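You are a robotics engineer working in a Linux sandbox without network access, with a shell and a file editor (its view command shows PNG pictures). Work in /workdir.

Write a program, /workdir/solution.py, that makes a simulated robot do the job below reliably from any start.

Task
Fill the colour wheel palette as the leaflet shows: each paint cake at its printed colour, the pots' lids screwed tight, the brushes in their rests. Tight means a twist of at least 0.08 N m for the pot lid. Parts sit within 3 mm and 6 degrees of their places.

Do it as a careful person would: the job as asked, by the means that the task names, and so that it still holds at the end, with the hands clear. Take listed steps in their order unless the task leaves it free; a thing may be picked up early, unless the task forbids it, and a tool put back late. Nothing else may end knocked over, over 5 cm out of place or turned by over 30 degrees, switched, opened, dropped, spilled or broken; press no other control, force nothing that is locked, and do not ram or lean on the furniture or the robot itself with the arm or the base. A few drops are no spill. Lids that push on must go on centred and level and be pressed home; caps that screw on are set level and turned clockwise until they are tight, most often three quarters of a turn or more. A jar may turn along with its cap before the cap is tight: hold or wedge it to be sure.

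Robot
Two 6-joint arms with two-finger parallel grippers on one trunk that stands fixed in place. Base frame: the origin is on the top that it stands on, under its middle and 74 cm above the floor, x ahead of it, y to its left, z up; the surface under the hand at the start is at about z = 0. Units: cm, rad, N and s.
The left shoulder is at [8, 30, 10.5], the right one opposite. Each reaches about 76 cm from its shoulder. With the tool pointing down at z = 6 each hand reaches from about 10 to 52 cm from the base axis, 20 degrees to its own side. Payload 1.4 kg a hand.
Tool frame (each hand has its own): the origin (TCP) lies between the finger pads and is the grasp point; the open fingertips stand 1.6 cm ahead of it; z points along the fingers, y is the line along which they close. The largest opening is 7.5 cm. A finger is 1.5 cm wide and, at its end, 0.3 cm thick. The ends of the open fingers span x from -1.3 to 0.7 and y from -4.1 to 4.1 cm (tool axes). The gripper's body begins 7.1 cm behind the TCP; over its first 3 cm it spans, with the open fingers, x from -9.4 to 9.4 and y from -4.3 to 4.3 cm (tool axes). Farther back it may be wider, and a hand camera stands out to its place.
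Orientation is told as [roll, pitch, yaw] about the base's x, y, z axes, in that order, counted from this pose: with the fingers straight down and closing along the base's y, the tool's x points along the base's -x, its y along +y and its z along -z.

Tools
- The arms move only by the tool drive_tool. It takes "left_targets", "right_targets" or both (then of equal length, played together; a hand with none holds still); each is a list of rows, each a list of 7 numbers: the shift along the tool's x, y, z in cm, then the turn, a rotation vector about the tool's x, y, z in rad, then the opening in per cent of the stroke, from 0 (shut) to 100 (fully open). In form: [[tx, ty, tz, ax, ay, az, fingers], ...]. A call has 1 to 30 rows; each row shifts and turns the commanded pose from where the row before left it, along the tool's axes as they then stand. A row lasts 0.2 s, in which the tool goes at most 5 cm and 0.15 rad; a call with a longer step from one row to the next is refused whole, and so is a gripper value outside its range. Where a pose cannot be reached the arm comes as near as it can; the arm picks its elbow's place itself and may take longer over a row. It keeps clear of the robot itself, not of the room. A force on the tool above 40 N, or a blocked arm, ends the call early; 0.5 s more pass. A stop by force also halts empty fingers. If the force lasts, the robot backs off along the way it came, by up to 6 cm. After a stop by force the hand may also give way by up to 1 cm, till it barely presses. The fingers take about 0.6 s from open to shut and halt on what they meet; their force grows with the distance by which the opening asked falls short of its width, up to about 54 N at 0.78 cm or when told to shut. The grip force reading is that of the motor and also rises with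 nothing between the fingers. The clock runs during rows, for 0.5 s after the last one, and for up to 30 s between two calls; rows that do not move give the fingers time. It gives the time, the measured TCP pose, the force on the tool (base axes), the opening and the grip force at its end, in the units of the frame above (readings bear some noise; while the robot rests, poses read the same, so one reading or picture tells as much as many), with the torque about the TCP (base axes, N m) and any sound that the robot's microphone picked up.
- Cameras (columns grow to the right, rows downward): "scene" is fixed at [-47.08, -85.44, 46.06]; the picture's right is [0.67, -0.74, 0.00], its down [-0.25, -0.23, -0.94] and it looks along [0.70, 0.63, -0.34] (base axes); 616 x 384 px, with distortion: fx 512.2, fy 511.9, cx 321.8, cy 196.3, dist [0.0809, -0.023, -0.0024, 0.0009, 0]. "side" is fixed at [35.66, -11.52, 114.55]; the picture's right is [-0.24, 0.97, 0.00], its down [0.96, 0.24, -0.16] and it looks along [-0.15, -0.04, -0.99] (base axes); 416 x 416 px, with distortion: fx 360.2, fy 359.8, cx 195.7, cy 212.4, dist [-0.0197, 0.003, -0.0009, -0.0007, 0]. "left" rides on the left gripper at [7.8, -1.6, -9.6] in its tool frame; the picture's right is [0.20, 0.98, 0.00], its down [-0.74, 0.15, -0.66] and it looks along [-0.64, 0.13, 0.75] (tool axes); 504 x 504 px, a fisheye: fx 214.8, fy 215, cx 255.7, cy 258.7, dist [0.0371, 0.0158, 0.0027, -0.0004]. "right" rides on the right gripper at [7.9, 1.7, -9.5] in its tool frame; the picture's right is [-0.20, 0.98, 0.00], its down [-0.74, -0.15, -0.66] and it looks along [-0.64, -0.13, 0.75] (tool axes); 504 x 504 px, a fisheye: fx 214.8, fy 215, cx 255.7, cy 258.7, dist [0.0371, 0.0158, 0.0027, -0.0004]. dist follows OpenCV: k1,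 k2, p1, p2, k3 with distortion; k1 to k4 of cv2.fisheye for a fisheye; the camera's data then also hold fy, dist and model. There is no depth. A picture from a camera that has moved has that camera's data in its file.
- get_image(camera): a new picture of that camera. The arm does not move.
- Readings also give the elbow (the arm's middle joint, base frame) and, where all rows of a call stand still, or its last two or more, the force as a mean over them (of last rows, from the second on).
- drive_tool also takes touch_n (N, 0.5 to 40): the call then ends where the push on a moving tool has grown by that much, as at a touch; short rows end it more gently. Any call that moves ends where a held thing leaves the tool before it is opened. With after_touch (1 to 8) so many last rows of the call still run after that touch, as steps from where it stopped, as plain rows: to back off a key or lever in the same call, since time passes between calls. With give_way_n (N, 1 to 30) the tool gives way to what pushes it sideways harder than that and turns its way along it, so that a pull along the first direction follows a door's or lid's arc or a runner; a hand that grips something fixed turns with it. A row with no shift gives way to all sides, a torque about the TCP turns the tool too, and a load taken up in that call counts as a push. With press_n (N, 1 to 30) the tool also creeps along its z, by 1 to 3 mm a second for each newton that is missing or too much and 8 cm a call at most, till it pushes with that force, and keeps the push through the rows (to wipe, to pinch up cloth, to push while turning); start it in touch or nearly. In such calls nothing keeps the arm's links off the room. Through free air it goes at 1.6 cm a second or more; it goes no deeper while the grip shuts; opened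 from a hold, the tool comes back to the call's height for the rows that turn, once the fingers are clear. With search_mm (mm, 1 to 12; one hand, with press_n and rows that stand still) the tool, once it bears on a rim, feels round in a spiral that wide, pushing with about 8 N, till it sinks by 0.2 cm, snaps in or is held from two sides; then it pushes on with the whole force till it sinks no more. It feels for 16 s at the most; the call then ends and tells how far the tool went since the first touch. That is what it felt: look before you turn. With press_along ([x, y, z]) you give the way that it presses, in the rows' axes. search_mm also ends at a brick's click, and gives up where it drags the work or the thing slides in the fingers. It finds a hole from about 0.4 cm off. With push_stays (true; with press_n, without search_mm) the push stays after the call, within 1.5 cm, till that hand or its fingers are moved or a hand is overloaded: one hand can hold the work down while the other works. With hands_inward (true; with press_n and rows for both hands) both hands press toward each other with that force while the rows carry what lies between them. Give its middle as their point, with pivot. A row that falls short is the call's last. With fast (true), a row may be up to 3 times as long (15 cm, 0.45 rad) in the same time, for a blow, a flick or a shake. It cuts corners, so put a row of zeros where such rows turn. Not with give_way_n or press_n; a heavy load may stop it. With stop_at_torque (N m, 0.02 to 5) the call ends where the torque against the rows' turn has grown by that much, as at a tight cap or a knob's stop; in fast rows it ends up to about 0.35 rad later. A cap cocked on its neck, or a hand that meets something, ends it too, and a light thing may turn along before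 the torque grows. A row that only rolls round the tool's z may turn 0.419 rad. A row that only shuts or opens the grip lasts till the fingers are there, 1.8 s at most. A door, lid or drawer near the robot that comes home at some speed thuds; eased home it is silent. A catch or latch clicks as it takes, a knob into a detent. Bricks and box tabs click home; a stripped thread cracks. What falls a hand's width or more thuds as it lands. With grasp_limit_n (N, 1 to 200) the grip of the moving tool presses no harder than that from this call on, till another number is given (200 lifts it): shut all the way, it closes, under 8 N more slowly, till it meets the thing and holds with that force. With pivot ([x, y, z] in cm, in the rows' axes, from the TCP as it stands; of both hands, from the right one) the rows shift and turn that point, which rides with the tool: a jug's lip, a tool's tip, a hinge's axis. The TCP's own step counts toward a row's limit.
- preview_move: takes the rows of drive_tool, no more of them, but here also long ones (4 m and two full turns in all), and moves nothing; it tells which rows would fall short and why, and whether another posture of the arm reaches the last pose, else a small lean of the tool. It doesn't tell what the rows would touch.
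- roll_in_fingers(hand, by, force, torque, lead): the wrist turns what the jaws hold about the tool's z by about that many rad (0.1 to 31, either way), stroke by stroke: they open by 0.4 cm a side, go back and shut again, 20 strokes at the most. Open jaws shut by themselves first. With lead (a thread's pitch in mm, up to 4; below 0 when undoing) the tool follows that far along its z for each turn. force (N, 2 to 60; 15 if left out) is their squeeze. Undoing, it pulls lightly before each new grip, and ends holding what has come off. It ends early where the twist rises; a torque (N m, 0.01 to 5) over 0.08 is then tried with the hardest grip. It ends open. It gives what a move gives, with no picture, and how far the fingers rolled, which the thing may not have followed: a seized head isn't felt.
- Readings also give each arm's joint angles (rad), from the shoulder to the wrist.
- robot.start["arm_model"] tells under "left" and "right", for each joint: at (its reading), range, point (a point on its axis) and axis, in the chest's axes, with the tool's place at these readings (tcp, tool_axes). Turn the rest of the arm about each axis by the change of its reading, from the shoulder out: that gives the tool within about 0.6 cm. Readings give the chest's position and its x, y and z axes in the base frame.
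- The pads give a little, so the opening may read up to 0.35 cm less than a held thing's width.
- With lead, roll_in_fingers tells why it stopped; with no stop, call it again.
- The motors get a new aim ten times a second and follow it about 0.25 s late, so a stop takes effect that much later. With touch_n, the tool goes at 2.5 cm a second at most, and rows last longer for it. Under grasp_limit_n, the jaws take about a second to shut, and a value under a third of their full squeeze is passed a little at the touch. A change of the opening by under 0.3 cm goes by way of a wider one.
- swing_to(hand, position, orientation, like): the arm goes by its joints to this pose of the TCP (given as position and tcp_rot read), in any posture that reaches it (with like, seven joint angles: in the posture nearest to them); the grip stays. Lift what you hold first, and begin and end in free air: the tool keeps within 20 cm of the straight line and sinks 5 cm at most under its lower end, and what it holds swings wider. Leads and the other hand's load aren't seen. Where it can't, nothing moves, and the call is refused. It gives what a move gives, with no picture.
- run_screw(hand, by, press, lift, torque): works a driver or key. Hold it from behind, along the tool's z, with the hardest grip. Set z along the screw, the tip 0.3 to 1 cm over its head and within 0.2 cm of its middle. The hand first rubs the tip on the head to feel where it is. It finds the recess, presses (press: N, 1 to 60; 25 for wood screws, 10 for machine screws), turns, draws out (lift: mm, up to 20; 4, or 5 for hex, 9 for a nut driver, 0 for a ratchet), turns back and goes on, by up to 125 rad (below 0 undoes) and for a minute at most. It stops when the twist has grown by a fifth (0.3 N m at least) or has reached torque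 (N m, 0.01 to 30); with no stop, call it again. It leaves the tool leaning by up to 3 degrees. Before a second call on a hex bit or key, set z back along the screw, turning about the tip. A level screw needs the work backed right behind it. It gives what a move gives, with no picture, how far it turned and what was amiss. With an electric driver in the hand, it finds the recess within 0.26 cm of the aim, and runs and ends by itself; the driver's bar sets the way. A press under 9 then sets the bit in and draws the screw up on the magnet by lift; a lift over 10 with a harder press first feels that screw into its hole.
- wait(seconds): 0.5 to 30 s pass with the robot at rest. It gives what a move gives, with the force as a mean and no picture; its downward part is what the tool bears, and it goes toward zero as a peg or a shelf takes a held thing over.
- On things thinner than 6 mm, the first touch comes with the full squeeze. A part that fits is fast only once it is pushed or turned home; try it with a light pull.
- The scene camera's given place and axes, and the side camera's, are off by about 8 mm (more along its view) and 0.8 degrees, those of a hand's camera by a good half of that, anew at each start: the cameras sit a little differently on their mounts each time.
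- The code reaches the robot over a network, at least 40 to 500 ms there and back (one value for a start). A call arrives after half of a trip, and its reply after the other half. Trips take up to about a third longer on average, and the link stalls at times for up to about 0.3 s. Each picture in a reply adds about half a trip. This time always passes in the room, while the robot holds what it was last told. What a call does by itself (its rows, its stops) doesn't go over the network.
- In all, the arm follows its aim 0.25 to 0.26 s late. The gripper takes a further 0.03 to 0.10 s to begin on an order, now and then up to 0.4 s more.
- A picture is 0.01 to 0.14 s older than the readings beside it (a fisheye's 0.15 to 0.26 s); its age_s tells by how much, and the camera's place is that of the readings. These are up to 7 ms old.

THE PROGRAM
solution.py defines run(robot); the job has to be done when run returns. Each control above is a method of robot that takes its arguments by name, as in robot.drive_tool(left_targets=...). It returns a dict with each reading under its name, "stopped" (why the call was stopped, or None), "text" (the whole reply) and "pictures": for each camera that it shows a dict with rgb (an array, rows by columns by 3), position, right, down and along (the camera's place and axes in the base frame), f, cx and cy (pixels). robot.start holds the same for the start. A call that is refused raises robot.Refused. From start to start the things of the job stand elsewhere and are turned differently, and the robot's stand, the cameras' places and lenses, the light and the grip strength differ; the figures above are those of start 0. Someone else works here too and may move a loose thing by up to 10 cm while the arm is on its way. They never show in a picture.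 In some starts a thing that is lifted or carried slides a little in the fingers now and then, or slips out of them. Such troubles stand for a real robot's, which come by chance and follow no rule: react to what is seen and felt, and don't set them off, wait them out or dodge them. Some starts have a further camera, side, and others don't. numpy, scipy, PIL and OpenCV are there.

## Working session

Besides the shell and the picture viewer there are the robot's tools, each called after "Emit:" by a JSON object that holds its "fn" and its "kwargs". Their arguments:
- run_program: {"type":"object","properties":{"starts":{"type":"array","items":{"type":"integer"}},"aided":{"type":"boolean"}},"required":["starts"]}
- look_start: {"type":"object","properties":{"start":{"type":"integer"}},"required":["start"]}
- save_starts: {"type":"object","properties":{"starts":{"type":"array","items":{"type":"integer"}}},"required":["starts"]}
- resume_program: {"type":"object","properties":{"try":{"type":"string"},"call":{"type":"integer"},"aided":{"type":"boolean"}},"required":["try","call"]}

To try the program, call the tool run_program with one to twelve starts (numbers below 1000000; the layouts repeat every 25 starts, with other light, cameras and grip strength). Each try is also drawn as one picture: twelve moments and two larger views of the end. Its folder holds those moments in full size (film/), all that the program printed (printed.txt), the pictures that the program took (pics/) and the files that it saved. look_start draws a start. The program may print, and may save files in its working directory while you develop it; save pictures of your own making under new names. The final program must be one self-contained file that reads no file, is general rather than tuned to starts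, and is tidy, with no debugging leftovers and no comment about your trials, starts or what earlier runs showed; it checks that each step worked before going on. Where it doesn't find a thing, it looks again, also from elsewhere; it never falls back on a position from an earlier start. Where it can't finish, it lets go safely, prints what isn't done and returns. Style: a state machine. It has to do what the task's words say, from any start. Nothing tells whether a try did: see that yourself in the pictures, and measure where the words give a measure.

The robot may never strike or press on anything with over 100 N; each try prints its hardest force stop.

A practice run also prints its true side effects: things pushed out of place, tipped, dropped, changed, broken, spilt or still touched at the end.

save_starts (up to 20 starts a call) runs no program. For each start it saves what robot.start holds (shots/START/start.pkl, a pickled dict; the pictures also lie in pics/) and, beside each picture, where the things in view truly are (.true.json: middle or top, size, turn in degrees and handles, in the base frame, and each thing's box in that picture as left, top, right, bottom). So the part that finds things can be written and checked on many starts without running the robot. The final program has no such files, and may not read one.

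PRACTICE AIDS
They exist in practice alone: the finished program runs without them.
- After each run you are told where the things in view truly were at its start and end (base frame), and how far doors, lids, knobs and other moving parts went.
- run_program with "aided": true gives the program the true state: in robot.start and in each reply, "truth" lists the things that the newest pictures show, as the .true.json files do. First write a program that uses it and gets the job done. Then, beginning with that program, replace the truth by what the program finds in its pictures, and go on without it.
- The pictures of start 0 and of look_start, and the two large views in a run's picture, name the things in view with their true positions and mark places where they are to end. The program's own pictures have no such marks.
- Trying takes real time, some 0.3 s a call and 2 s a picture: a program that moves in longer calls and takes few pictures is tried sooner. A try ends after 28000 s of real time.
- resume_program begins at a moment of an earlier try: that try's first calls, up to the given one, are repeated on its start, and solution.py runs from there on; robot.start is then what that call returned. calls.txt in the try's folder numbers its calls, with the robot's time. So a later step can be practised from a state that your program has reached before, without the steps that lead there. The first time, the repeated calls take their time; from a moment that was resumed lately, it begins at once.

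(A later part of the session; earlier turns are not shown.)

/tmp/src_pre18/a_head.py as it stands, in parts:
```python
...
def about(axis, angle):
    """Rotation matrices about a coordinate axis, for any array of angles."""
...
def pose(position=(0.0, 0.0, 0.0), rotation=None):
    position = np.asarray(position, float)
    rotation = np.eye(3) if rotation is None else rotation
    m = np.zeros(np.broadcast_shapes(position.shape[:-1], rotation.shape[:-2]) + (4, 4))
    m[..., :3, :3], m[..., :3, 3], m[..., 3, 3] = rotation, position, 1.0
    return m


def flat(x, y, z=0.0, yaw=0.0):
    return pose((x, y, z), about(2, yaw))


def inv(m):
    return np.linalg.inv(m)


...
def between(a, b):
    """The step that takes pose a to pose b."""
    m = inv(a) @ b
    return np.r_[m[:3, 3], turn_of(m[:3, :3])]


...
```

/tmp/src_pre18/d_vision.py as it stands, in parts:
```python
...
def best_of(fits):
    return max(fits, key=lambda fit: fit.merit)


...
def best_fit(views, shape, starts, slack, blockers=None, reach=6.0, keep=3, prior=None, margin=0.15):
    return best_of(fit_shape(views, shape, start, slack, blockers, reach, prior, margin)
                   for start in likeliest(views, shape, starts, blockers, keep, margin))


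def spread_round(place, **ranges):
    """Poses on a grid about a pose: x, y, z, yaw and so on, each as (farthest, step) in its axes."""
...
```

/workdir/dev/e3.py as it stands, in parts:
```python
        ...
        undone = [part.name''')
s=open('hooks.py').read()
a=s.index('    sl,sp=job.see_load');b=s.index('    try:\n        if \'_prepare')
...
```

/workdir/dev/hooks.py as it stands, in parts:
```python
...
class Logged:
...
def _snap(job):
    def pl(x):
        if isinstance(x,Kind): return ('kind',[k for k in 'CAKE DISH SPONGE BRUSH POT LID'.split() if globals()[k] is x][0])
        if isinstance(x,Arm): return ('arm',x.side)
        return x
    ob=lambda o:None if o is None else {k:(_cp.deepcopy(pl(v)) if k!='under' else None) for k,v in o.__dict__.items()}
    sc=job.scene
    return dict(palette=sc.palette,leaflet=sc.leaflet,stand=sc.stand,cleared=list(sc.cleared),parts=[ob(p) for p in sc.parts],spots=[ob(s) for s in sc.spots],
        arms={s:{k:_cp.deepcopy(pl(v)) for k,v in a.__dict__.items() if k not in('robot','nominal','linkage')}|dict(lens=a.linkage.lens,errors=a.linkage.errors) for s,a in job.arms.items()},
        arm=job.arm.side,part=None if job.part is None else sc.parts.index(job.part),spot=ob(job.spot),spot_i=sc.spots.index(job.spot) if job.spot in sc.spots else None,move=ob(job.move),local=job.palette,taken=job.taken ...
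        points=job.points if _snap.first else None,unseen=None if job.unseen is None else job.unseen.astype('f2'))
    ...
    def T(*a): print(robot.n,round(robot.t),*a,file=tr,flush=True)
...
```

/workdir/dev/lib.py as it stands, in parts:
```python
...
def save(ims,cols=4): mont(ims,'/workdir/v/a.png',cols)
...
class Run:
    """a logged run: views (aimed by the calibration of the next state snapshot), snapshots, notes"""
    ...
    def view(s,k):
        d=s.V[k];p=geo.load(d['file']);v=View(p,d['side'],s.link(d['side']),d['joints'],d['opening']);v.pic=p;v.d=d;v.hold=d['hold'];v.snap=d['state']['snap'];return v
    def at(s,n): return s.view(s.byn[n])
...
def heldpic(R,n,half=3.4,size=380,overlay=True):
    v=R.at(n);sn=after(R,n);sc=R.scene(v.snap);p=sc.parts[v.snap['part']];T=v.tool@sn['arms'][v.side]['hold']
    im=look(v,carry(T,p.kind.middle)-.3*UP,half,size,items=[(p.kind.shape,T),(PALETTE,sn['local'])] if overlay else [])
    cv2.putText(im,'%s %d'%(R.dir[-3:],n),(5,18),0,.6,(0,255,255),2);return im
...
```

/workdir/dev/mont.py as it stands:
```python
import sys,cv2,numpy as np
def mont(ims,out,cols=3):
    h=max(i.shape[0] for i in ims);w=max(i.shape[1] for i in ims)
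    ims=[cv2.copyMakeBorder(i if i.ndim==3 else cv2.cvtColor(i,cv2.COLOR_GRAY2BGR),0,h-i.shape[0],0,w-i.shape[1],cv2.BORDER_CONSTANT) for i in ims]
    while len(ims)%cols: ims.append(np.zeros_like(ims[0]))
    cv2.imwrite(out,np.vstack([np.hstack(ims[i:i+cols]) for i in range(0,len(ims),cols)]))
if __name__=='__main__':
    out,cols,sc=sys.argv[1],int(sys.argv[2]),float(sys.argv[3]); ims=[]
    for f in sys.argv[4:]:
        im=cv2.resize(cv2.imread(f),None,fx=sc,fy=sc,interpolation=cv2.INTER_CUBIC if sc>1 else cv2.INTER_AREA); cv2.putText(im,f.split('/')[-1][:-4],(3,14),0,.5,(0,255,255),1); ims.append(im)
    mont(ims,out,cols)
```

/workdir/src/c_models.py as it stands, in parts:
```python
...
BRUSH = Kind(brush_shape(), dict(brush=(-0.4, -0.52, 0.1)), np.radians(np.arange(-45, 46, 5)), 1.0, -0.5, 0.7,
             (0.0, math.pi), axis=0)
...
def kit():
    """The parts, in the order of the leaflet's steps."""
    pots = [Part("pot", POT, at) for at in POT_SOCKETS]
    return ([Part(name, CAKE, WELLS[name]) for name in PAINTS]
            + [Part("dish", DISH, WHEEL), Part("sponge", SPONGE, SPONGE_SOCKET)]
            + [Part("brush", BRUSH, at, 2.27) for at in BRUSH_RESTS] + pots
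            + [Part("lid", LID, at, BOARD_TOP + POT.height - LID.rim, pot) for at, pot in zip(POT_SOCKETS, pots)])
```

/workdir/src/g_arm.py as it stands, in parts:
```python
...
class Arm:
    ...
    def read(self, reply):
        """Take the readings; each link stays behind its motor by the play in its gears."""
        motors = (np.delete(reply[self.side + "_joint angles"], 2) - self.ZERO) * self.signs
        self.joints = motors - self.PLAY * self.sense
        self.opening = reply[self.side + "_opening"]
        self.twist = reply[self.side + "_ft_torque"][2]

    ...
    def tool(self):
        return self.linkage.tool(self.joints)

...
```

Emit:
{"fn": "run_program", "kwargs": {"starts": [127,136,140,125,128,134,144,147,148], "aided": true}}

```text
start 127: the program ran to its end; ended at 606 s after 320 calls; force stops 0; side effects: none; picture: runs/018_start127/film.png
truly, at the start (base frame, cm): colour wheel palette middle [34.4, -18.4, 1.3], turned -43.0 degrees; yellow paint cake middle [19.6, 10.8, 0.9], turned -26.0 degrees; orange paint cake middle [15.9, -4.0, 0.9], turned -48.0 degrees; red paint cake middle [43.6, -42.9, 0.9], turned 143.0 degrees; pink paint cake middle [2.5, 16.5, 0.9], turned -139.0 degrees; purple paint cake middle [-10.8, 1.7, 0.9], turned 10.0 degrees; blue paint cake middle [6.9, -7.0, 0.9], turned 42.0 degrees; teal paint cake middle [39.0, -48.5, 0.9], turned -141.0 degrees; green paint cake middle [49.8, -59.4, 0.9], turned -120.0 degrees; white paint cake middle [19.8, 1.5, 0.9], turned -49.0 degrees; black paint cake middle [10.1, 14.5, 0.9], turned 28.0 degrees; brown paint cake middle [8.8, 2.9, 0.9], turned -63.0 degrees; grey paint cake middle [10.4, -12.6, 0.9], turned 164.0 degrees; mixing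 dish middle [-2.7, -14.8, 1.0], turned 177.0 degrees; water pot middle [50.7, -37.1, 2.5], turned -10.0 degrees; water pot middle [53.1, -47.9, 2.5], turned -59.0 degrees
truly, at the end (base frame, cm): colour wheel palette middle [34.4, -18.4, 1.3], turned -43.0 degrees; yellow paint cake middle [19.6, 10.8, 0.9], turned -26.0 degrees; orange paint cake middle [15.9, -4.0, 0.9], turned -48.0 degrees; red paint cake middle [43.6, -42.9, 0.9], turned 143.0 degrees; pink paint cake middle [2.5, 16.5, 0.9], turned -139.0 degrees; purple paint cake middle [27.4, -18.7, 2.1], turned 178.0 degrees; blue paint cake middle [6.9, -7.0, 0.9], turned 42.0 degrees; teal paint cake middle [39.0, -48.5, 0.9], turned -141.0 degrees; green paint cake middle [49.8, -59.4, 0.9], turned -120.0 degrees; white paint cake middle [19.8, 1.5, 0.9], turned -49.0 degrees; black paint cake middle [10.1, 14.5, 0.9], turned 28.0 degrees; brown paint cake middle [8.8, 2.9, 0.9], turned -63.0 degrees; grey paint cake middle [10.4, -12.6, 0.9], turned 164.0 degrees; mixing dish middle [-2.7, -14.8, 1.0], turned 177.0 degrees; water pot middle [50.7, -37.1, 2.5], turned -10.0 degrees; water pot middle [53.1, -47.9, 2.5], turned -59.0 degrees
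purple: no clear way for the arm
purple: no clear way for the arm
purple: no clear way for the arm
purple: no clear way for the arm
purple: it does not go into its place
purple: it does not go into its place
sponge: no hand can take it to its place
sponge: no hand can take it to its place
sponge: no hand can take it to its place
not done: pink, red, orange, yellow, green, teal, blue, grey, brown, black, white, dish, sponge, brush, brush, pot, pot, lid, lid
real 1048 cpu 96 calls 320 pics 70

start 136: the program ran to its end; ended at 540 s after 314 calls; force stops 0; side effects: none; picture: runs/018_start136/film.png
truly, at the start (base frame, cm): colour wheel palette middle [37.3, -9.8, 1.3], turned -45.0 degrees; yellow paint cake middle [20.1, 7.9, 0.9], turned -33.0 degrees; orange paint cake middle [18.6, 1.3, 0.9], turned 125.0 degrees; red paint cake middle [28.2, -28.3, 0.9], turned -64.0 degrees; pink paint cake middle [12.4, 20.7, 0.9], turned -19.0 degrees; purple paint cake middle [-0.2, 11.5, 0.9], turned 13.0 degrees; blue paint cake middle [9.5, -10.2, 0.9], turned -37.0 degrees; teal paint cake middle [55.0, -38.6, 0.9], turned -144.0 degrees; green paint cake middle [36.1, -53.1, 0.9], turned -102.0 degrees; white paint cake middle [26.1, 16.6, 0.9], turned -131.0 degrees; black paint cake middle [28.7, 30.7, 0.9], turned -133.0 degrees; brown paint cake middle [13.7, 11.9, 0.9], turned 176.0 degrees; grey paint cake middle [13.8, -15.0, 0.9], turned -39.0 degrees; mixing dish middle [-1.6, -14.5, 1.0], turned 124.0 degrees; water pot middle [49.0, -31.9, 2.5], turned -57.0 degrees; water pot middle [61.6, -34.8, 2.5], turned -23.0 degrees
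truly, at the end (base frame, cm): colour wheel palette middle [37.3, -9.8, 1.3], turned -45.0 degrees; yellow paint cake middle [20.1, 7.9, 0.9], turned -33.0 degrees; orange paint cake middle [18.6, 1.3, 0.9], turned 125.0 degrees; red paint cake middle [28.2, -28.3, 0.9], turned -64.0 degrees; pink paint cake middle [12.4, 20.7, 0.9], turned -19.0 degrees; purple paint cake middle [-0.2, 11.5, 0.9], turned 13.0 degrees; blue paint cake middle [9.5, -10.2, 0.9], turned -37.0 degrees; teal paint cake middle [55.0, -38.6, 0.9], turned -144.0 degrees; green paint cake middle [36.1, -53.1, 0.9], turned -102.0 degrees; white paint cake middle [34.3, 20.5, 0.9], turned -135.0 degrees; black paint cake middle [28.7, 30.7, 0.9], turned -133.0 degrees; brown paint cake middle [13.7, 11.9, 0.9], turned 176.0 degrees; grey paint cake middle [13.8, -15.0, 0.9], turned -39.0 degrees; mixing dish middle [-1.6, -14.5, 1.0], turned 124.0 degrees; water pot middle [52.7, -11.1, 3.7], turned -47.0 degrees; water pot middle [47.1, -16.7, 3.7], turned 45.0 degrees
lid: it does not come to rest over its place
Traceback (most recent call last):
  File "solution.py", line 2384, in run
    job.run()
    ~~~~~~~^^
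  File "solution.py", line 1738, in run
    state = state()
  File "solution.py", line 2352, in wrap
    if name=='choose_part' and r==job.reach: T('   plan',job.part.name,job.move.arm.side,'final',job.move.final,'cost',round(job.move.cost,1),'pitch',round(math.degrees(math.asin((flat(0,0,0,-job.move.way)@job.move.grip)[0,2]))),job.spot.middle)
                                                                                                 ^^^^^^^^^^^^^^
AttributeError: 'Drag' object has no attribute 'final'
real 945 cpu 66 calls 314 pics 62

start 140: the program ran to its end; ended at 103 s after 52 calls; force stops 0; side effects: none; picture: runs/018_start140/film.png
truly, at the start (base frame, cm): colour wheel palette middle [28.5, -23.0, 1.3], turned -89.0 degrees; yellow paint cake middle [39.5, 2.2, 0.9], turned -156.0 degrees; orange paint cake middle [21.7, 0.2, 0.9], turned -73.0 degrees; red paint cake middle [6.3, -41.9, 0.9], turned 5.0 degrees; pink paint cake middle [29.5, 13.1, 0.9], turned -34.0 degrees; purple paint cake middle [4.0, 11.3, 0.9], turned 23.0 degrees; blue paint cake middle [16.3, 11.3, 0.9], turned -73.0 degrees; teal paint cake middle [-2.1, -36.4, 0.9], turned 76.0 degrees; green paint cake middle [6.3, -56.8, 0.9], turned 83.0 degrees; white paint cake middle [27.6, -2.0, 0.9], turned -88.0 degrees; black paint cake middle [46.8, 16.7, 0.9], turned -118.0 degrees; brown paint cake middle [23.1, 6.5, 0.9], turned -92.0 degrees; grey paint cake middle [9.8, -8.9, 0.9], turned -39.0 degrees; mixing dish middle [23.3, 20.3, 1.0], turned 91.0 degrees; water pot middle [23.6, -48.8, 2.5], turned 27.0 degrees; water pot middle [16.1, -56.7, 2.5], turned -23.0 degrees
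truly, at the end (base frame, cm): colour wheel palette middle [28.5, -23.0, 1.3], turned -89.0 degrees; yellow paint cake middle [39.5, 2.2, 0.9], turned -156.0 degrees; orange paint cake middle [21.7, 0.2, 0.9], turned -73.0 degrees; red paint cake middle [6.3, -41.9, 0.9], turned 5.0 degrees; pink paint cake middle [29.5, 13.1, 0.9], turned -34.0 degrees; purple paint cake middle [4.0, 11.3, 0.9], turned 23.0 degrees; blue paint cake middle [16.3, 11.3, 0.9], turned -73.0 degrees; teal paint cake middle [-2.1, -36.4, 0.9], turned 76.0 degrees; green paint cake middle [6.3, -56.8, 0.9], turned 83.0 degrees; white paint cake middle [27.6, -2.0, 0.9], turned -88.0 degrees; black paint cake middle [46.8, 16.7, 0.9], turned -118.0 degrees; brown paint cake middle [23.1, 6.5, 0.9], turned -92.0 degrees; grey paint cake middle [9.8, -8.9, 0.9], turned -39.0 degrees; mixing dish middle [23.3, 20.3, 1.0], turned 91.0 degrees; water pot middle [23.6, -48.8, 2.5], turned 27.0 degrees; water pot middle [16.1, -56.7, 2.5], turned -23.0 degrees
Traceback (most recent call last):
  File "solution.py", line 2384, in run
    job.run()
    ~~~~~~~^^
  File "solution.py", line 1738, in run
    state = state()
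  File "solution.py", line 2352, in wrap
    if name=='choose_part' and r==job.reach: T('   plan',job.part.name,job.move.arm.side,'final',job.move.final,'cost',round(job.move.cost,1),'pitch',round(math.degrees(math.asin((flat(0,0,0,-job.move.way)@job.move.grip)[0,2]))),job.spot.middle)
                                                                                                 ^^^^^^^^^^^^^^
AttributeError: 'Drag' object has no attribute 'final'
real 183 cpu 35 calls 52 pics 15

start 125: the program crashed; ended at 611 s after 385 calls; force stops 0; side effects: none; picture: runs/018_start125/film.png
truly, at the start (base frame, cm): colour wheel palette middle [31.7, -18.6, 1.3], turned -88.0 degrees; yellow paint cake middle [44.3, 13.0, 0.9], turned 129.0 degrees; orange paint cake middle [29.4, 6.1, 0.9], turned -100.0 degrees; red paint cake middle [13.3, -38.4, 0.9], turned -7.0 degrees; pink paint cake middle [24.4, 23.9, 0.9], turned 141.0 degrees; purple paint cake middle [15.5, 21.6, 0.9], turned -1.0 degrees; blue paint cake middle [14.9, 11.1, 0.9], turned 111.0 degrees; teal paint cake middle [22.0, -45.0, 0.9], turned 97.0 degrees; green paint cake middle [13.3, -49.4, 0.9], turned 43.0 degrees; white paint cake middle [37.2, 2.8, 0.9], turned -62.0 degrees; black paint cake middle [37.4, 10.0, 0.9], turned 84.0 degrees; brown paint cake middle [23.0, 15.2, 0.9], turned -107.0 degrees; grey paint cake middle [10.5, -4.7, 0.9], turned -102.0 degrees; mixing dish middle [47.2, 4.7, 1.0], turned -122.0 degrees; water pot middle [31.4, -44.6, 2.5], turned -94.0 degrees; water pot middle [34.0, -51.2, 2.5], turned -87.0 degrees
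truly, at the end (base frame, cm): colour wheel palette middle [31.7, -18.6, 1.3], turned -88.0 degrees; yellow paint cake middle [44.3, 13.0, 0.9], turned 129.0 degrees; orange paint cake middle [29.4, 6.1, 0.9], turned -100.0 degrees; red paint cake middle [21.0, -41.3, 0.9], turned 29.0 degrees; pink paint cake middle [22.2, 19.9, 0.9], turned 38.0 degrees; purple paint cake middle [20.5, 17.5, 1.8], turned -34.0 degrees; blue paint cake middle [14.9, 11.1, 0.9], turned 111.0 degrees; teal paint cake middle [22.0, -45.1, 0.9], turned 98.0 degrees; green paint cake middle [14.1, -49.3, 0.9], turned 45.0 degrees; white paint cake middle [41.4, -3.4, 2.8], turned -117.0 degrees; black paint cake middle [37.4, 10.0, 0.9], turned 84.0 degrees; brown paint cake middle [29.1, -16.6, 2.8], turned -96.0 degrees; grey paint cake middle [11.6, -4.9, 0.9], turned -96.0 degrees; mixing dish middle [49.0, 5.3, 1.0], turned -120.0 degrees; water pot middle [31.4, -44.5, 2.5], turned -93.0 degrees; water pot middle [42.1, -47.4, 2.7], turned 167.0 degrees
dish: it is no longer where it was seen
dish: it is no longer where it was seen
not done: pink, red, orange, yellow, green, teal, blue, purple, grey, brown, black, white, dish, sponge, brush, brush, pot, pot, lid, lid
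Traceback (most recent call last):
  File "solution.py", line 2387, in run
    _pk.dump(robot.log,open('log.pkl','wb'))
    ~~~~~~~~^^^^^^^^^^^^^^^^^^^^^^^^^^^^^^^^
AttributeError: Can't get local object '_prepare.<locals>.dropping.<locals>.dr'

start 128: the program crashed; ended at 640 s after 403 calls; force stops 0; side effects: none; picture: runs/018_start128/film.png
truly, at the start (base frame, cm): colour wheel palette middle [34.0, -23.0, 1.3], turned -90.0 degrees; yellow paint cake middle [47.5, 7.7, 0.9], turned -55.0 degrees; orange paint cake middle [27.7, 0.3, 0.9], turned 29.0 degrees; red paint cake middle [12.3, -40.7, 0.9], turned -58.0 degrees; pink paint cake middle [16.0, 18.3, 0.9], turned -9.0 degrees; purple paint cake middle [10.0, 1.0, 0.9], turned 67.0 degrees; blue paint cake middle [19.8, -0.5, 0.9], turned -150.0 degrees; teal paint cake middle [16.2, -48.9, 0.9], turned -60.0 degrees; green paint cake middle [19.3, -57.5, 0.9], turned 149.0 degrees; white paint cake middle [35.4, 1.5, 0.9], turned 175.0 degrees; black paint cake middle [32.9, 12.7, 0.9], turned -116.0 degrees; brown paint cake middle [25.3, 10.8, 0.9], turned -107.0 degrees; grey paint cake middle [7.6, -7.5, 0.9], turned 23.0 degrees; mixing dish middle [42.7, -1.2, 1.0], turned 94.0 degrees; water pot middle [31.3, -49.8, 2.5], turned 46.0 degrees; water pot middle [40.7, -55.9, 2.5], turned -77.0 degrees
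truly, at the end (base frame, cm): colour wheel palette middle [34.0, -23.0, 1.3], turned -90.0 degrees; yellow paint cake middle [49.3, 11.9, 0.9], turned -42.0 degrees; orange paint cake middle [27.8, 0.6, 0.9], turned 28.0 degrees; red paint cake middle [12.3, -40.7, 0.9], turned -58.0 degrees; pink paint cake middle [27.0, -2.6, 1.7], turned 66.0 degrees; purple paint cake middle [19.8, -3.1, 0.9], turned 90.0 degrees; blue paint cake middle [31.1, -12.9, 2.1], turned 155.0 degrees; teal paint cake middle [22.0, -47.4, 0.9], turned -48.0 degrees; green paint cake middle [13.6, -58.0, 0.9], turned 149.0 degrees; white paint cake middle [35.4, 1.5, 0.9], turned 175.0 degrees; black paint cake middle [45.0, -9.3, 2.1], turned -116.0 degrees; brown paint cake middle [25.3, 10.8, 0.9], turned -107.0 degrees; grey paint cake middle [27.4, -9.1, 2.1], turned 64.0 degrees; mixing dish middle [44.3, 3.7, 1.0], turned 48.0 degrees; water pot middle [30.5, -47.7, 2.2], turned 30.0 degrees; water pot middle [40.7, -55.9, 2.5], turned -77.0 degrees
not done: pink, red, orange, yellow, green, teal, blue, purple, grey, brown, black, white, dish, sponge, brush, brush, pot, pot, lid, lid
Traceback (most recent call last):
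  File "solution.py", line 2387, in run
    _pk.dump(robot.log,open('log.pkl','wb'))
    ~~~~~~~~^^^^^^^^^^^^^^^^^^^^^^^^^^^^^^^^
AttributeError: Can't get local object '_prepare.<locals>.dropping.<locals>.dr'

start 134: the program crashed; ended at 684 s after 402 calls; force stops 0; side effects: none; picture: runs/018_start134/film.png
truly, at the start (base frame, cm): colour wheel palette middle [30.5, -17.9, 1.3], turned -86.0 degrees; yellow paint cake middle [39.9, 10.4, 0.9], turned -74.0 degrees; orange paint cake middle [32.5, 5.7, 0.9], turned 170.0 degrees; red paint cake middle [24.8, -39.8, 0.9], turned -86.0 degrees; pink paint cake middle [37.8, 27.9, 0.9], turned -27.0 degrees; purple paint cake middle [23.2, 18.5, 0.9], turned -94.0 degrees; blue paint cake middle [14.3, 9.3, 0.9], turned 126.0 degrees; teal paint cake middle [15.3, -45.4, 0.9], turned -76.0 degrees; green paint cake middle [24.7, -56.5, 0.9], turned 46.0 degrees; white paint cake middle [39.0, 4.1, 0.9], turned 46.0 degrees; black paint cake middle [47.6, 8.7, 0.9], turned -27.0 degrees; brown paint cake middle [22.9, 11.5, 0.9], turned -72.0 degrees; grey paint cake middle [11.2, -0.3, 0.9], turned -72.0 degrees; mixing dish middle [59.0, 13.3, 1.0], turned 97.0 degrees; water pot middle [31.0, -42.8, 2.5], turned -171.0 degrees; water pot middle [22.8, -48.6, 2.5], turned -53.0 degrees
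truly, at the end (base frame, cm): colour wheel palette middle [30.5, -17.9, 1.3], turned -86.0 degrees; yellow paint cake middle [39.5, -12.2, 2.1], turned -93.0 degrees; orange paint cake middle [32.5, 5.7, 0.9], turned 170.0 degrees; red paint cake middle [32.8, -19.9, 2.1], turned 2.0 degrees; pink paint cake middle [42.8, 8.0, 0.9], turned -53.0 degrees; purple paint cake middle [23.2, 18.5, 0.9], turned -94.0 degrees; blue paint cake middle [26.5, -8.3, 3.0], turned 124.0 degrees; teal paint cake middle [29.1, -30.8, 2.6], turned -6.0 degrees; green paint cake middle [24.7, -56.5, 0.9], turned 46.0 degrees; white paint cake middle [39.0, 4.1, 0.9], turned 46.0 degrees; black paint cake middle [46.2, -3.7, 0.9], turned -18.0 degrees; brown paint cake middle [22.9, 11.5, 0.9], turned -72.0 degrees; grey paint cake middle [16.2, 3.5, 0.9], turned 67.0 degrees; mixing dish middle [62.4, 14.0, 1.0], turned 97.0 degrees; water pot middle [31.0, -42.8, 2.5], turned -171.0 degrees; water pot middle [24.0, -43.6, 2.5], turned 119.0 degrees
not done: pink, red, orange, yellow, green, teal, blue, purple, grey, brown, black, white, dish, sponge, brush, brush, pot, pot, lid, lid
Traceback (most recent call last):
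  File "solution.py", line 2387, in run
    _pk.dump(robot.log,open('log.pkl','wb'))
    ~~~~~~~~^^^^^^^^^^^^^^^^^^^^^^^^^^^^^^^^
AttributeError: Can't get local object '_prepare.<locals>.dropping.<locals>.dr'

start 144: the program crashed; ended at 748 s after 397 calls; force stops 0; side effects: none; picture: runs/018_start144/film.png
truly, at the start (base frame, cm): colour wheel palette middle [35.2, -17.6, 1.3], turned -94.0 degrees; yellow paint cake middle [45.3, 3.9, 0.9], turned -81.0 degrees; orange paint cake middle [39.9, 10.5, 0.9], turned -72.0 degrees; red paint cake middle [20.7, -49.4, 0.9], turned 94.0 degrees; pink paint cake middle [27.4, 17.4, 0.9], turned -78.0 degrees; purple paint cake middle [8.2, 7.0, 0.9], turned 9.0 degrees; blue paint cake middle [22.9, 8.0, 0.9], turned -86.0 degrees; teal paint cake middle [15.4, -40.6, 0.9], turned 179.0 degrees; green paint cake middle [33.3, -65.5, 0.9], turned -122.0 degrees; white paint cake middle [32.3, 5.6, 0.9], turned 93.0 degrees; black paint cake middle [41.9, 19.1, 0.9], turned 42.0 degrees; brown paint cake middle [14.7, -0.1, 0.9], turned -87.0 degrees; grey paint cake middle [16.1, 11.4, 0.9], turned -151.0 degrees; mixing dish middle [21.1, 27.4, 1.0], turned 43.0 degrees; water pot middle [25.1, -40.4, 2.5], turned -99.0 degrees; water pot middle [27.6, -51.6, 2.5], turned -103.0 degrees
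truly, at the end (base frame, cm): colour wheel palette middle [35.2, -17.6, 1.3], turned -94.0 degrees; yellow paint cake middle [44.7, -9.9, 2.8], turned -113.0 degrees; orange paint cake middle [39.9, 10.5, 0.9], turned -72.0 degrees; red paint cake middle [19.0, -48.7, 0.9], turned 79.0 degrees; pink paint cake middle [33.9, -13.4, 2.8], turned -110.0 degrees; purple paint cake middle [19.4, -6.1, 0.9], turned 0.0 degrees; blue paint cake middle [22.9, 8.0, 0.9], turned -86.0 degrees; teal paint cake middle [17.0, -40.8, 0.9], turned -179.0 degrees; green paint cake middle [51.1, -30.7, 1.8], turned -92.0 degrees; white paint cake middle [32.3, 5.6, 0.9], turned 93.0 degrees; black paint cake middle [46.4, 11.4, 0.9], turned 38.0 degrees; brown paint cake middle [12.7, -24.4, 0.9], turned -67.0 degrees; grey paint cake middle [16.1, 11.4, 0.9], turned -151.0 degrees; mixing dish middle [25.0, 19.8, 1.0], turned 43.0 degrees; water pot middle [25.1, -40.4, 2.5], turned -99.0 degrees; water pot middle [27.2, -52.3, 2.2], turned -124.0 degrees
not done: pink, red, orange, yellow, green, teal, blue, purple, grey, brown, black, white, dish, sponge, brush, brush, pot, pot, lid, lid
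Traceback (most recent call last):
  File "solution.py", line 2387, in run
    _pk.dump(robot.log,open('log.pkl','wb'))
    ~~~~~~~~^^^^^^^^^^^^^^^^^^^^^^^^^^^^^^^^
AttributeError: Can't get local object '_prepare.<locals>.dropping.<locals>.dr'

start 147: the program crashed; ended at 661 s after 402 calls; force stops 0; side effects: none; picture: runs/018_start147/film.png
truly, at the start (base frame, cm): colour wheel palette middle [32.7, -19.4, 1.3], turned -88.0 degrees; yellow paint cake middle [45.5, 15.1, 0.9], turned -10.0 degrees; orange paint cake middle [27.9, 1.6, 0.9], turned 30.0 degrees; red paint cake middle [22.7, -42.1, 0.9], turned 149.0 degrees; pink paint cake middle [28.1, 20.4, 0.9], turned -85.0 degrees; purple paint cake middle [15.0, 23.3, 0.9], turned 85.0 degrees; blue paint cake middle [21.4, 13.6, 0.9], turned -99.0 degrees; teal paint cake middle [6.1, -42.4, 0.9], turned -147.0 degrees; green paint cake middle [33.1, -65.6, 0.9], turned -84.0 degrees; white paint cake middle [40.8, 7.3, 0.9], turned 130.0 degrees; black paint cake middle [37.4, 15.1, 0.9], turned -99.0 degrees; brown paint cake middle [34.1, 4.5, 0.9], turned -176.0 degrees; grey paint cake middle [28.9, 10.6, 0.9], turned -11.0 degrees; mixing dish middle [40.0, 27.6, 1.0], turned -171.0 degrees; water pot middle [30.7, -45.1, 2.5], turned -86.0 degrees; water pot middle [22.1, -53.4, 2.5], turned 164.0 degrees
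truly, at the end (base frame, cm): colour wheel palette middle [32.7, -19.4, 1.3], turned -88.0 degrees; yellow paint cake middle [41.9, -14.2, 2.1], turned -30.0 degrees; orange paint cake middle [37.4, -11.5, 2.8], turned 17.0 degrees; red paint cake middle [22.6, -42.0, 0.9], turned 150.0 degrees; pink paint cake middle [32.7, 13.1, 0.9], turned -95.0 degrees; purple paint cake middle [19.9, 22.2, 0.9], turned 38.0 degrees; blue paint cake middle [21.4, 13.6, 0.9], turned -99.0 degrees; teal paint cake middle [18.7, -46.6, 0.9], turned -111.0 degrees; green paint cake middle [39.5, -59.4, 0.9], turned -72.0 degrees; white paint cake middle [40.8, 7.3, 0.9], turned 130.0 degrees; black paint cake middle [37.4, 15.1, 0.9], turned -99.0 degrees; brown paint cake middle [34.1, 4.5, 0.9], turned -176.0 degrees; grey paint cake middle [28.0, 0.4, 0.9], turned -36.0 degrees; mixing dish middle [39.8, 30.3, 1.0], turned 179.0 degrees; water pot middle [24.7, -49.3, 2.2], turned -155.0 degrees; water pot middle [22.0, -53.6, 2.5], turned 163.0 degrees
not done: pink, red, orange, yellow, green, teal, blue, purple, grey, brown, black, white, dish, sponge, brush, brush, pot, pot, lid, lid
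Traceback (most recent call last):
  File "solution.py", line 2387, in run
    _pk.dump(robot.log,open('log.pkl','wb'))
    ~~~~~~~~^^^^^^^^^^^^^^^^^^^^^^^^^^^^^^^^
AttributeError: Can't get local object '_prepare.<locals>.dropping.<locals>.dr'

start 148: the program crashed; ended at 633 s after 399 calls; force stops 0; side effects: none; picture: runs/018_start148/film.png
truly, at the start (base frame, cm): colour wheel palette middle [35.7, -8.8, 1.3], turned -91.0 degrees; yellow paint cake middle [39.3, 21.4, 0.9], turned -69.0 degrees; orange paint cake middle [23.5, 13.7, 0.9], turned -111.0 degrees; red paint cake middle [21.7, -34.1, 0.9], turned -64.0 degrees; pink paint cake middle [28.1, 37.8, 0.9], turned -73.0 degrees; purple paint cake middle [14.8, 40.0, 0.9], turned -175.0 degrees; blue paint cake middle [17.4, 21.1, 0.9], turned 167.0 degrees; teal paint cake middle [26.2, -43.4, 0.9], turned 36.0 degrees; green paint cake middle [20.8, -58.6, 0.9], turned 37.0 degrees; white paint cake middle [29.8, 14.4, 0.9], turned -69.0 degrees; black paint cake middle [42.4, 32.7, 0.9], turned -142.0 degrees; brown paint cake middle [30.1, 23.3, 0.9], turned 175.0 degrees; grey paint cake middle [13.6, 3.0, 0.9], turned -65.0 degrees; mixing dish middle [49.2, 18.4, 1.0], turned -173.0 degrees; water pot middle [27.9, -29.7, 2.5], turned -90.0 degrees; water pot middle [32.8, -56.8, 2.5], turned 67.0 degrees
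truly, at the end (base frame, cm): colour wheel palette middle [35.7, -8.8, 1.3], turned -91.0 degrees; yellow paint cake middle [41.5, -0.1, 2.8], turned -81.0 degrees; orange paint cake middle [23.5, 13.7, 0.9], turned -111.0 degrees; red paint cake middle [21.7, -34.1, 0.9], turned -64.0 degrees; pink paint cake middle [38.9, 29.5, 0.9], turned 77.0 degrees; purple paint cake middle [31.9, 30.7, 0.9], turned 135.0 degrees; blue paint cake middle [32.9, 1.4, 2.1], turned 117.0 degrees; teal paint cake middle [26.2, -43.4, 0.9], turned 36.0 degrees; green paint cake middle [21.0, -58.4, 0.9], turned 37.0 degrees; white paint cake middle [29.8, 14.4, 0.9], turned -69.0 degrees; black paint cake middle [44.7, 23.2, 0.9], turned 14.0 degrees; brown paint cake middle [30.1, 23.3, 0.9], turned 175.0 degrees; grey paint cake middle [29.3, 5.1, 2.1], turned -13.0 degrees; mixing dish middle [53.2, 16.6, 1.0], turned -173.0 degrees; water pot middle [27.9, -29.7, 2.5], turned -90.0 degrees; water pot middle [34.8, -55.6, 2.5], turned 67.0 degrees
not done: pink, red, orange, yellow, green, teal, blue, purple, grey, brown, black, white, dish, sponge, brush, brush, pot, pot, lid, lid
Traceback (most recent call last):
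  File "solution.py", line 2387, in run
    _pk.dump(robot.log,open('log.pkl','wb'))
    ~~~~~~~~^^^^^^^^^^^^^^^^^^^^^^^^^^^^^^^^
AttributeError: Can't get local object '_prepare.<locals>.dropping.<locals>.dr'
```

```bash
cd /workdir/dev; python - <<'E'
s=open('hooks.py').read()
s=s.replace("if k not in('robot','nominal','linkage')}","if k not in('robot','nominal','linkage') and not callable(v)}")
s=s.replace("""            if name=='choose_part' and r==job.reach: T(""","""            if name=='choose_part' and r==job.reach and isinstance(job.move,Drag): T('   drag',job.part.name,job.move.arm.side,round(job.move.cost,1),job.move.shift,job.move.tool[:3,2],job.spot.middle)
            elif name=='choose_part' and r==job.reach: T(""")
open('hooks.py','w').write(s)
E
grep -v "search\|choose_part\|calibrate\|   load" ../runs/018_start127/trace.txt | cut -c1-170 | awk 'NR<200' | grep -v "settle\|verdict" | head -90
```

```text
0 0 find_palette None right
20 33 find_leaflet None right
39 73 take_stock None left
58 138    plan purple right final True cost 3.8 pitch -10 [-10.78    1.474   0.9  ]
58 138 reach purple right
58 138    !! Setback('no clear way for the arm')
58 138 recover purple right
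59 152    plan purple right final True cost 4.5 pitch -20 [-10.78    1.474   0.9  ]
59 152 reach purple right
64 177 grasp purple right
69 186    opening 3.42 [-0.069  0.     0.027  0.     0.     0.   ]
69 186 carry purple right
69 186    !! Setback('no clear way for the arm')
69 186 recover purple right
70 196 rethink purple right
70 196 carry purple right
70 196    !! Setback('no clear way for the arm')
70 196 recover purple right
71 205 rethink purple right
71 205 carry purple right
71 205    !! Setback('no clear way for the arm')
71 205 recover purple right
72 215 rethink purple right
72 215 carry purple right
76 240 set_down purple right
80 246    plan purple right final True cost 3.5 pitch -20 [ 15.843 -27.985   0.9  ]
80 246 reach purple right
83 248 grasp purple right
88 257    opening 3.39 [ 0.011  0.    -0.026  0.     0.     0.   ]
88 257 carry purple right
91 267 align purple right
92 267    palette [-0.014  0.051 -0.009 -0.004 -0.001  0.   ] [ 0.143  0.111  1.397 -0.008 -0.215 -0.005]
92 267 rethink purple right
92 267 carry purple right
94 271 align purple right
95 271    palette [-0.    -0.032  0.027 -0.008 -0.001  0.002] [-0.056 -0.012  1.521 -0.007 -0.015 -0.005]
100 278    palette [-0.013  0.017  0.064 -0.007 -0.002 -0.001] [0.052 0.046 0.918 0.034 0.    0.045]
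104 283    palette [ 0.013 -0.093  0.002 -0.009 -0.001 -0.002] [ 0.016 -0.054  1.021  0.028  0.002  0.048]
104 283 insert purple right
107 289 align purple right
108 289    palette [ 0.126  0.078  0.037 -0.006 -0.002 -0.003] [-0.143 -0.142  2.111  0.095  0.087  0.095]
113 296    palette [-0.035 -0.079  0.07  -0.008 -0.003 -0.   ] [0.063 0.    0.947 0.037 0.009 0.042]
113 296 insert purple right
116 302 align purple right
117 302    palette [-0.026  0.12   0.086 -0.004 -0.003  0.003] [-0.088  0.021  1.992  0.091  0.06   0.065]
122 308    palette [-0.044 -0.019  0.003 -0.005 -0.002 -0.001] [-0.174 -0.008  1.023  0.02  -0.     0.023]
126 314    palette [ 0.021 -0.005  0.069 -0.004 -0.003 -0.001] [-0.02  -0.026  1.044  0.05   0.005  0.067]
131 320    palette [-0.026 -0.068 -0.012 -0.005  0.    -0.002] [ 0.029 -0.075  1.042  0.045  0.016  0.051]
136 327    palette [-0.001  0.089  0.025 -0.004 -0.001  0.003] [ 0.035 -0.065  1.012  0.034  0.008  0.043]
140 332    palette [-0.     0.028  0.019 -0.005 -0.     0.002] [ 0.056 -0.061  0.979  0.028  0.009  0.036]
144 337    palette [ 0.009 -0.061 -0.009 -0.004  0.001 -0.003] [-0.008 -0.083  1.094  0.052  0.012  0.068]
149 344    palette [ 0.002 -0.051 -0.019 -0.008  0.     0.002] [ 0.03  -0.055  1.041  0.045  0.003  0.054]
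149 344 insert purple right
152 350 align purple right
153 350    palette [ 0.058  0.045  0.032 -0.006 -0.001 -0.001] [-0.014 -0.066  1.859  0.118  0.065  0.087]
158 357    palette [-0.053 -0.014  0.045 -0.011 -0.003  0.005] [ 0.118 -0.471  1.27   0.021  0.03   0.046]
161 360    palette [ 0.087 -0.027  0.074 -0.008 -0.005 -0.005] [ 0.022  0.163  0.966  0.006  0.006 -0.027]
161 360 insert purple right
164 366 align purple right
165 366    palette [-0.051  0.076  0.077 -0.005 -0.003  0.002] [ 0.004 -0.133  1.424  0.049  0.04  -0.011]
167 368    palette [-0.004 -0.066  0.031 -0.006 -0.003 -0.001] [ 0.042 -0.416  1.128 -0.003 -0.001  0.   ]
171 373    palette [-0.033 -0.077 -0.005 -0.009 -0.001 -0.002] [-0.008 -0.475  1.157  0.024  0.     0.038]
175 378    palette [-0.017  0.045  0.006 -0.01  -0.001  0.004] [ 0.019 -0.487  1.132  0.01  -0.001  0.021]
179 382    palette [ 0.008 -0.008  0.01  -0.011 -0.002 -0.001] [ 0.023 -0.484  1.129  0.009 -0.002  0.02 ]
183 387    palette [-0.009  0.018 -0.001 -0.011 -0.002  0.002] [ 0.056 -0.496  1.126 -0.009 -0.005 -0.002]
187 392    palette [ 0.026 -0.066 -0.033 -0.013 -0.001 -0.002] [ 0.084 -0.473  1.128 -0.027 -0.004 -0.025]
187 392 insert purple right
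189 396    !! Setback('it does not go into its place')
189 396 recover purple right
190 398 rethink purple right
190 398 carry purple right
193 409 set_down purple right
197 415    plan purple right final True cost 3.7 pitch -20 [ 15.436 -27.221   0.9  ]
197 415 reach purple right
200 418 grasp purple right
205 427    opening 3.39 [0.024 0.    0.063 0.    0.    0.   ]
205 427 carry purple right
207 433 align purple right
208 433    palette [-0.01  -0.056  0.11  -0.007  0.003 -0.002] [ 0.664 -0.095  1.093 -0.013 -0.227  0.014]
208 433 rethink purple right
208 433 carry purple right
211 442 align purple right
212 442    palette [-0.045  0.201  0.008 -0.002  0.004  0.001] [-0.029  0.093  1.655  0.018 -0.003 -0.001]
217 449    palette [0.043 0.084 0.054 0.001 0.001 0.002] [-0.031  0.074  0.953  0.017 -0.002  0.003]
217 449 insert purple right
220 455 align purple right
221 455    palette [-0.065  0.01   0.038 -0.001  0.002  0.   ] [-0.286  0.112  1.817 -0.027  0.05  -0.02 ]
225 460    palette [ 0.12  -0.125 -0.006 -0.001  0.006 -0.008] [-0.105  0.268  1.04   0.046 -0.005  0.056]
225 460 insert purple right
228 467 align purple right
```

```bash
cd /workdir/dev; cat > t42.py <<'E'
from lib import *
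R=Run('018_start127')
ims=[]
for n in (92,104,171,208,217):
    ims+= [heldpic(R,n,3.6,330,False)]
for n in (92,104,171,208,217):
    ims+= [heldpic(R,n,3.6,330,True)]
save(ims,5)
E
python t42.py; grep "   load" ../runs/018_start127/trace.txt | head -30 | cut -c1-100 | awk 'NR%3==1'; tail -45 ../runs/018_start127/trace.txt | grep -v "load\|settle" | cut -c1-150 | head -30
```

```text
77 240    load True [ 0.104  0.002 -0.12   0.001 -0.007  0.   ]
100 278    load True [ 0.002  0.02   0.051 -0.    -0.002 -0.   ]
113 296    load True [ 0.034  0.003  0.018  0.    -0.     0.   ]
126 314    load True [ 0.066  0.003  0.028  0.    -0.001  0.   ]
140 332    load True [ 0.064 -0.008 -0.031  0.    -0.    -0.   ]
153 350    load True [ 0.096  0.001  0.014  0.    -0.    -0.   ]
165 366    load True [ 0.143 -0.04  -0.075  0.001  0.001  0.   ]
175 378    load True [ 0.14  -0.019 -0.045  0.     0.003  0.   ]
187 392    load True [ 0.136 -0.003 -0.003  0.     0.004  0.   ]
212 442    load True [ 0.008  0.021  0.091 -0.    -0.002 -0.   ]
280 535    palette [ 0.096  0.008  0.032 -0.001  0.002 -0.   ] [-0.15  -0.05   0.962  0.041  0.008  0.031]
282 537    palette [ 0.025 -0.028  0.033 -0.     0.002  0.   ] [ 0.04  -0.087  1.033 -0.001  0.011 -0.019]
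282 537 insert purple right
284 542    !! Setback('it does not go into its place')
284 542 recover purple right
285 543 rethink purple right
285 543 carry purple right
287 549 set_down purple right
291 556 choose_part purple right
291 556    plan purple right final True cost 3.6 pitch -20 [ 15.713 -27.379   0.9  ]
291 556 reach purple right
294 559 grasp purple right
300 570    opening 3.4 [ 0.066  0.    -0.032  0.     0.     0.   ]
300 570 carry purple right
302 576 align purple right
303 576    palette [-0.095 -0.209  0.061 -0.009  0.003  0.   ] [ 0.773 -0.509  0.906 -0.008 -0.03   0.006]
307 581    palette [ 0.102  0.063  0.105 -0.004  0.003 -0.001] [0.014 0.009 0.836 0.004 0.023 0.005]
311 586    palette [ 0.038 -0.023  0.101 -0.005  0.001 -0.001] [ 0.041 -0.079  0.944  0.01   0.017  0.024]
311 586 insert purple right
312 589 release purple right
314 592 check purple right
315 592    palette [ 0.005 -0.047  0.068 -0.005  0.004 -0.   ] 
315 592    verdict purple 0.71 0.59 1 None
315 592 choose_part purple right
315 592    !! Setback('no hand can take it to its place')
315 592 recover sponge right
316 595 choose_part sponge right
316 595    !! Setback('no hand can take it to its place')
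316 595 recover sponge right
317 598 choose_part sponge right
```

View /workdir/v/a.png

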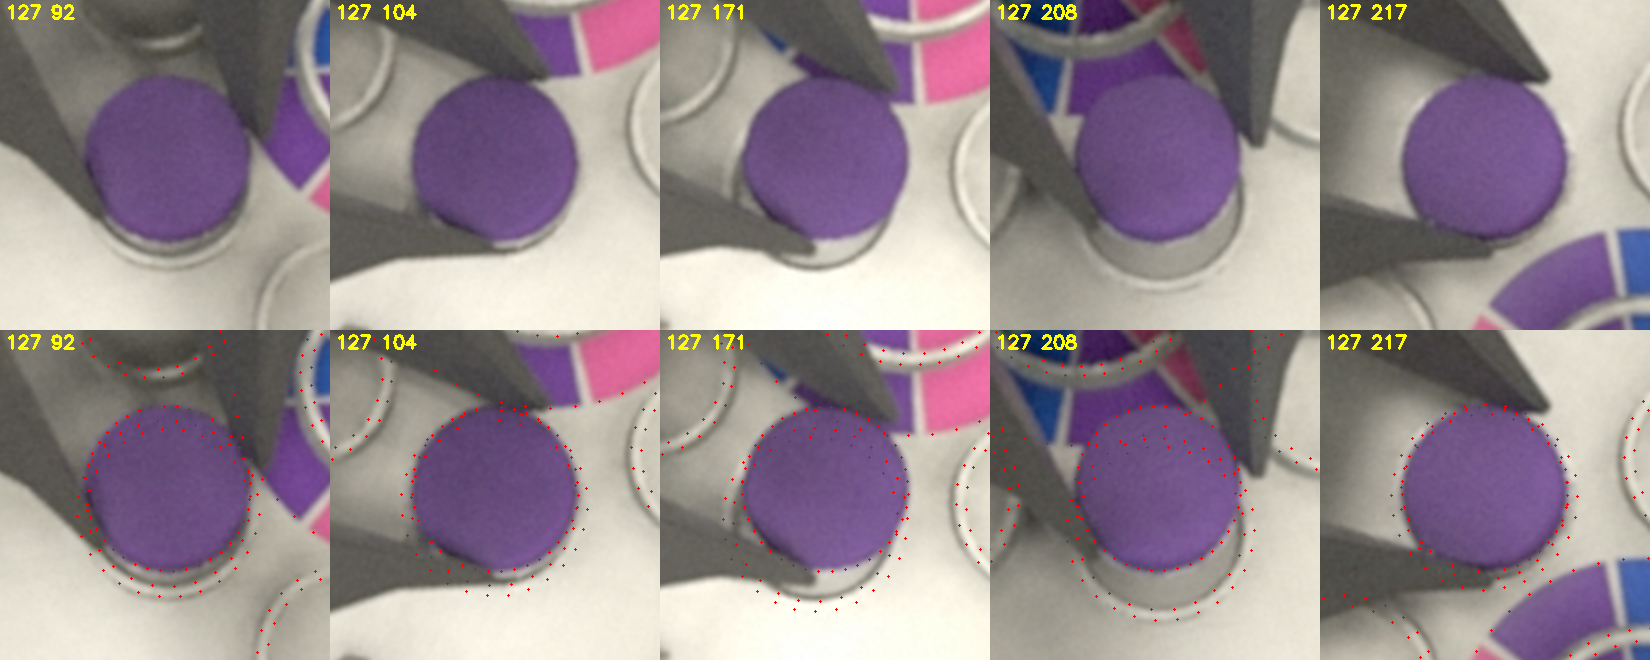

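```bash
cd /workdir/dev; cat > t43.py <<'E'
from lib import *
import os
from multiprocessing import Pool
def both(view,kind,hold,way):
    frame, taken = flat(0, 0, 0, way), view.tool @ hold
    def fit(swing, starts, prior):
        slack = abs(frame[:3, :3]) @ np.array([(0.25, 0.004), (0.05, swing), (0.25, 0.004 if kind.round else 0.04)])
        return best_fit(view, kind.shape, starts @ inv(frame), slack.T.ravel(), None, 2.5, 4, prior, -0.05)
    kept = fit(0.06 if kind is BRUSH else 0.02, spread_round(taken @ frame, x=(0.9, 0.12), z=(0.6, 0.2)), taken)
    if kept.share>.8: return kept,None
    middle = pose(kind.middle)
    return kept,best_of(fit(0.06, spread_round(taken @ frame @ middle @ pose(rotation=about(1, swing)), x=(1.0, 0.2),z=(0.8, 0.2)) @ inv(middle), None) for swing in (-0.6, -0.4, -0.2, 0.2, 0.4, 0.6))
def one(d):
    R=Run(d.split('/')[-1]);out=[];new=False;N=0
    for s in R.states:
        if s['name']=='grasp': new=True
        if s['name']=='align' and new and s['n']+1 in R.byn:
            new=False;v=R.at(s['n']+1);sn=s['snap'];kind=globals()[sn['arms'][v.side]['kind'][1]];mv=sn['move']
            k,w=both(v,kind,sn['taken'],mv['way']);N+=1
            if w and w.merit>k.merit+.05:
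                out.append('%s %d %s p%d kept %.2f %d %.2f  swung %.2f %d %.2f by %.2f'%(d[-12:],s['n']+1,kit()[sn['part']].name,round(math.degrees(math.asin((flat(0,0,0,-mv['way'])@mv['grip'])[0,2]))),k.share,k.count,k.merit,w.share,w.count,w.merit,between(v.tool@sn['taken'],w.place)[4]))
    return N,out
ds=[d for d in sorted(glob.glob('/workdir/runs/01[678]_*')) if os.path.exists(d+'/log.pkl') and os.path.getsize(d+'/log.pkl')>1e6]
def safe(d):
    try: return one(d)
    except Exception as e: return 0,[]
r=Pool(2).map(safe,ds,1);print(sum(a for a,b in r));print('\n'.join(x for a,b in r for x in b))
E
timeout 550 python t43.py
```

```text
167
017_start116 278 purple p-20 kept 0.74 40 0.64  swung 1.00 38 0.76 by -0.36
017_start123 592 pot p0 kept 0.60 92 0.48  swung 0.74 123 0.55 by -0.07
018_start127 92 purple p-20 kept 0.80 34 0.61  swung 0.95 36 0.73 by -0.21
018_start127 208 purple p-20 kept 0.72 38 0.52  swung 0.97 37 0.67 by -0.22
018_start127 303 purple p-20 kept 0.72 38 0.56  swung 0.89 34 0.67 by -0.23
```

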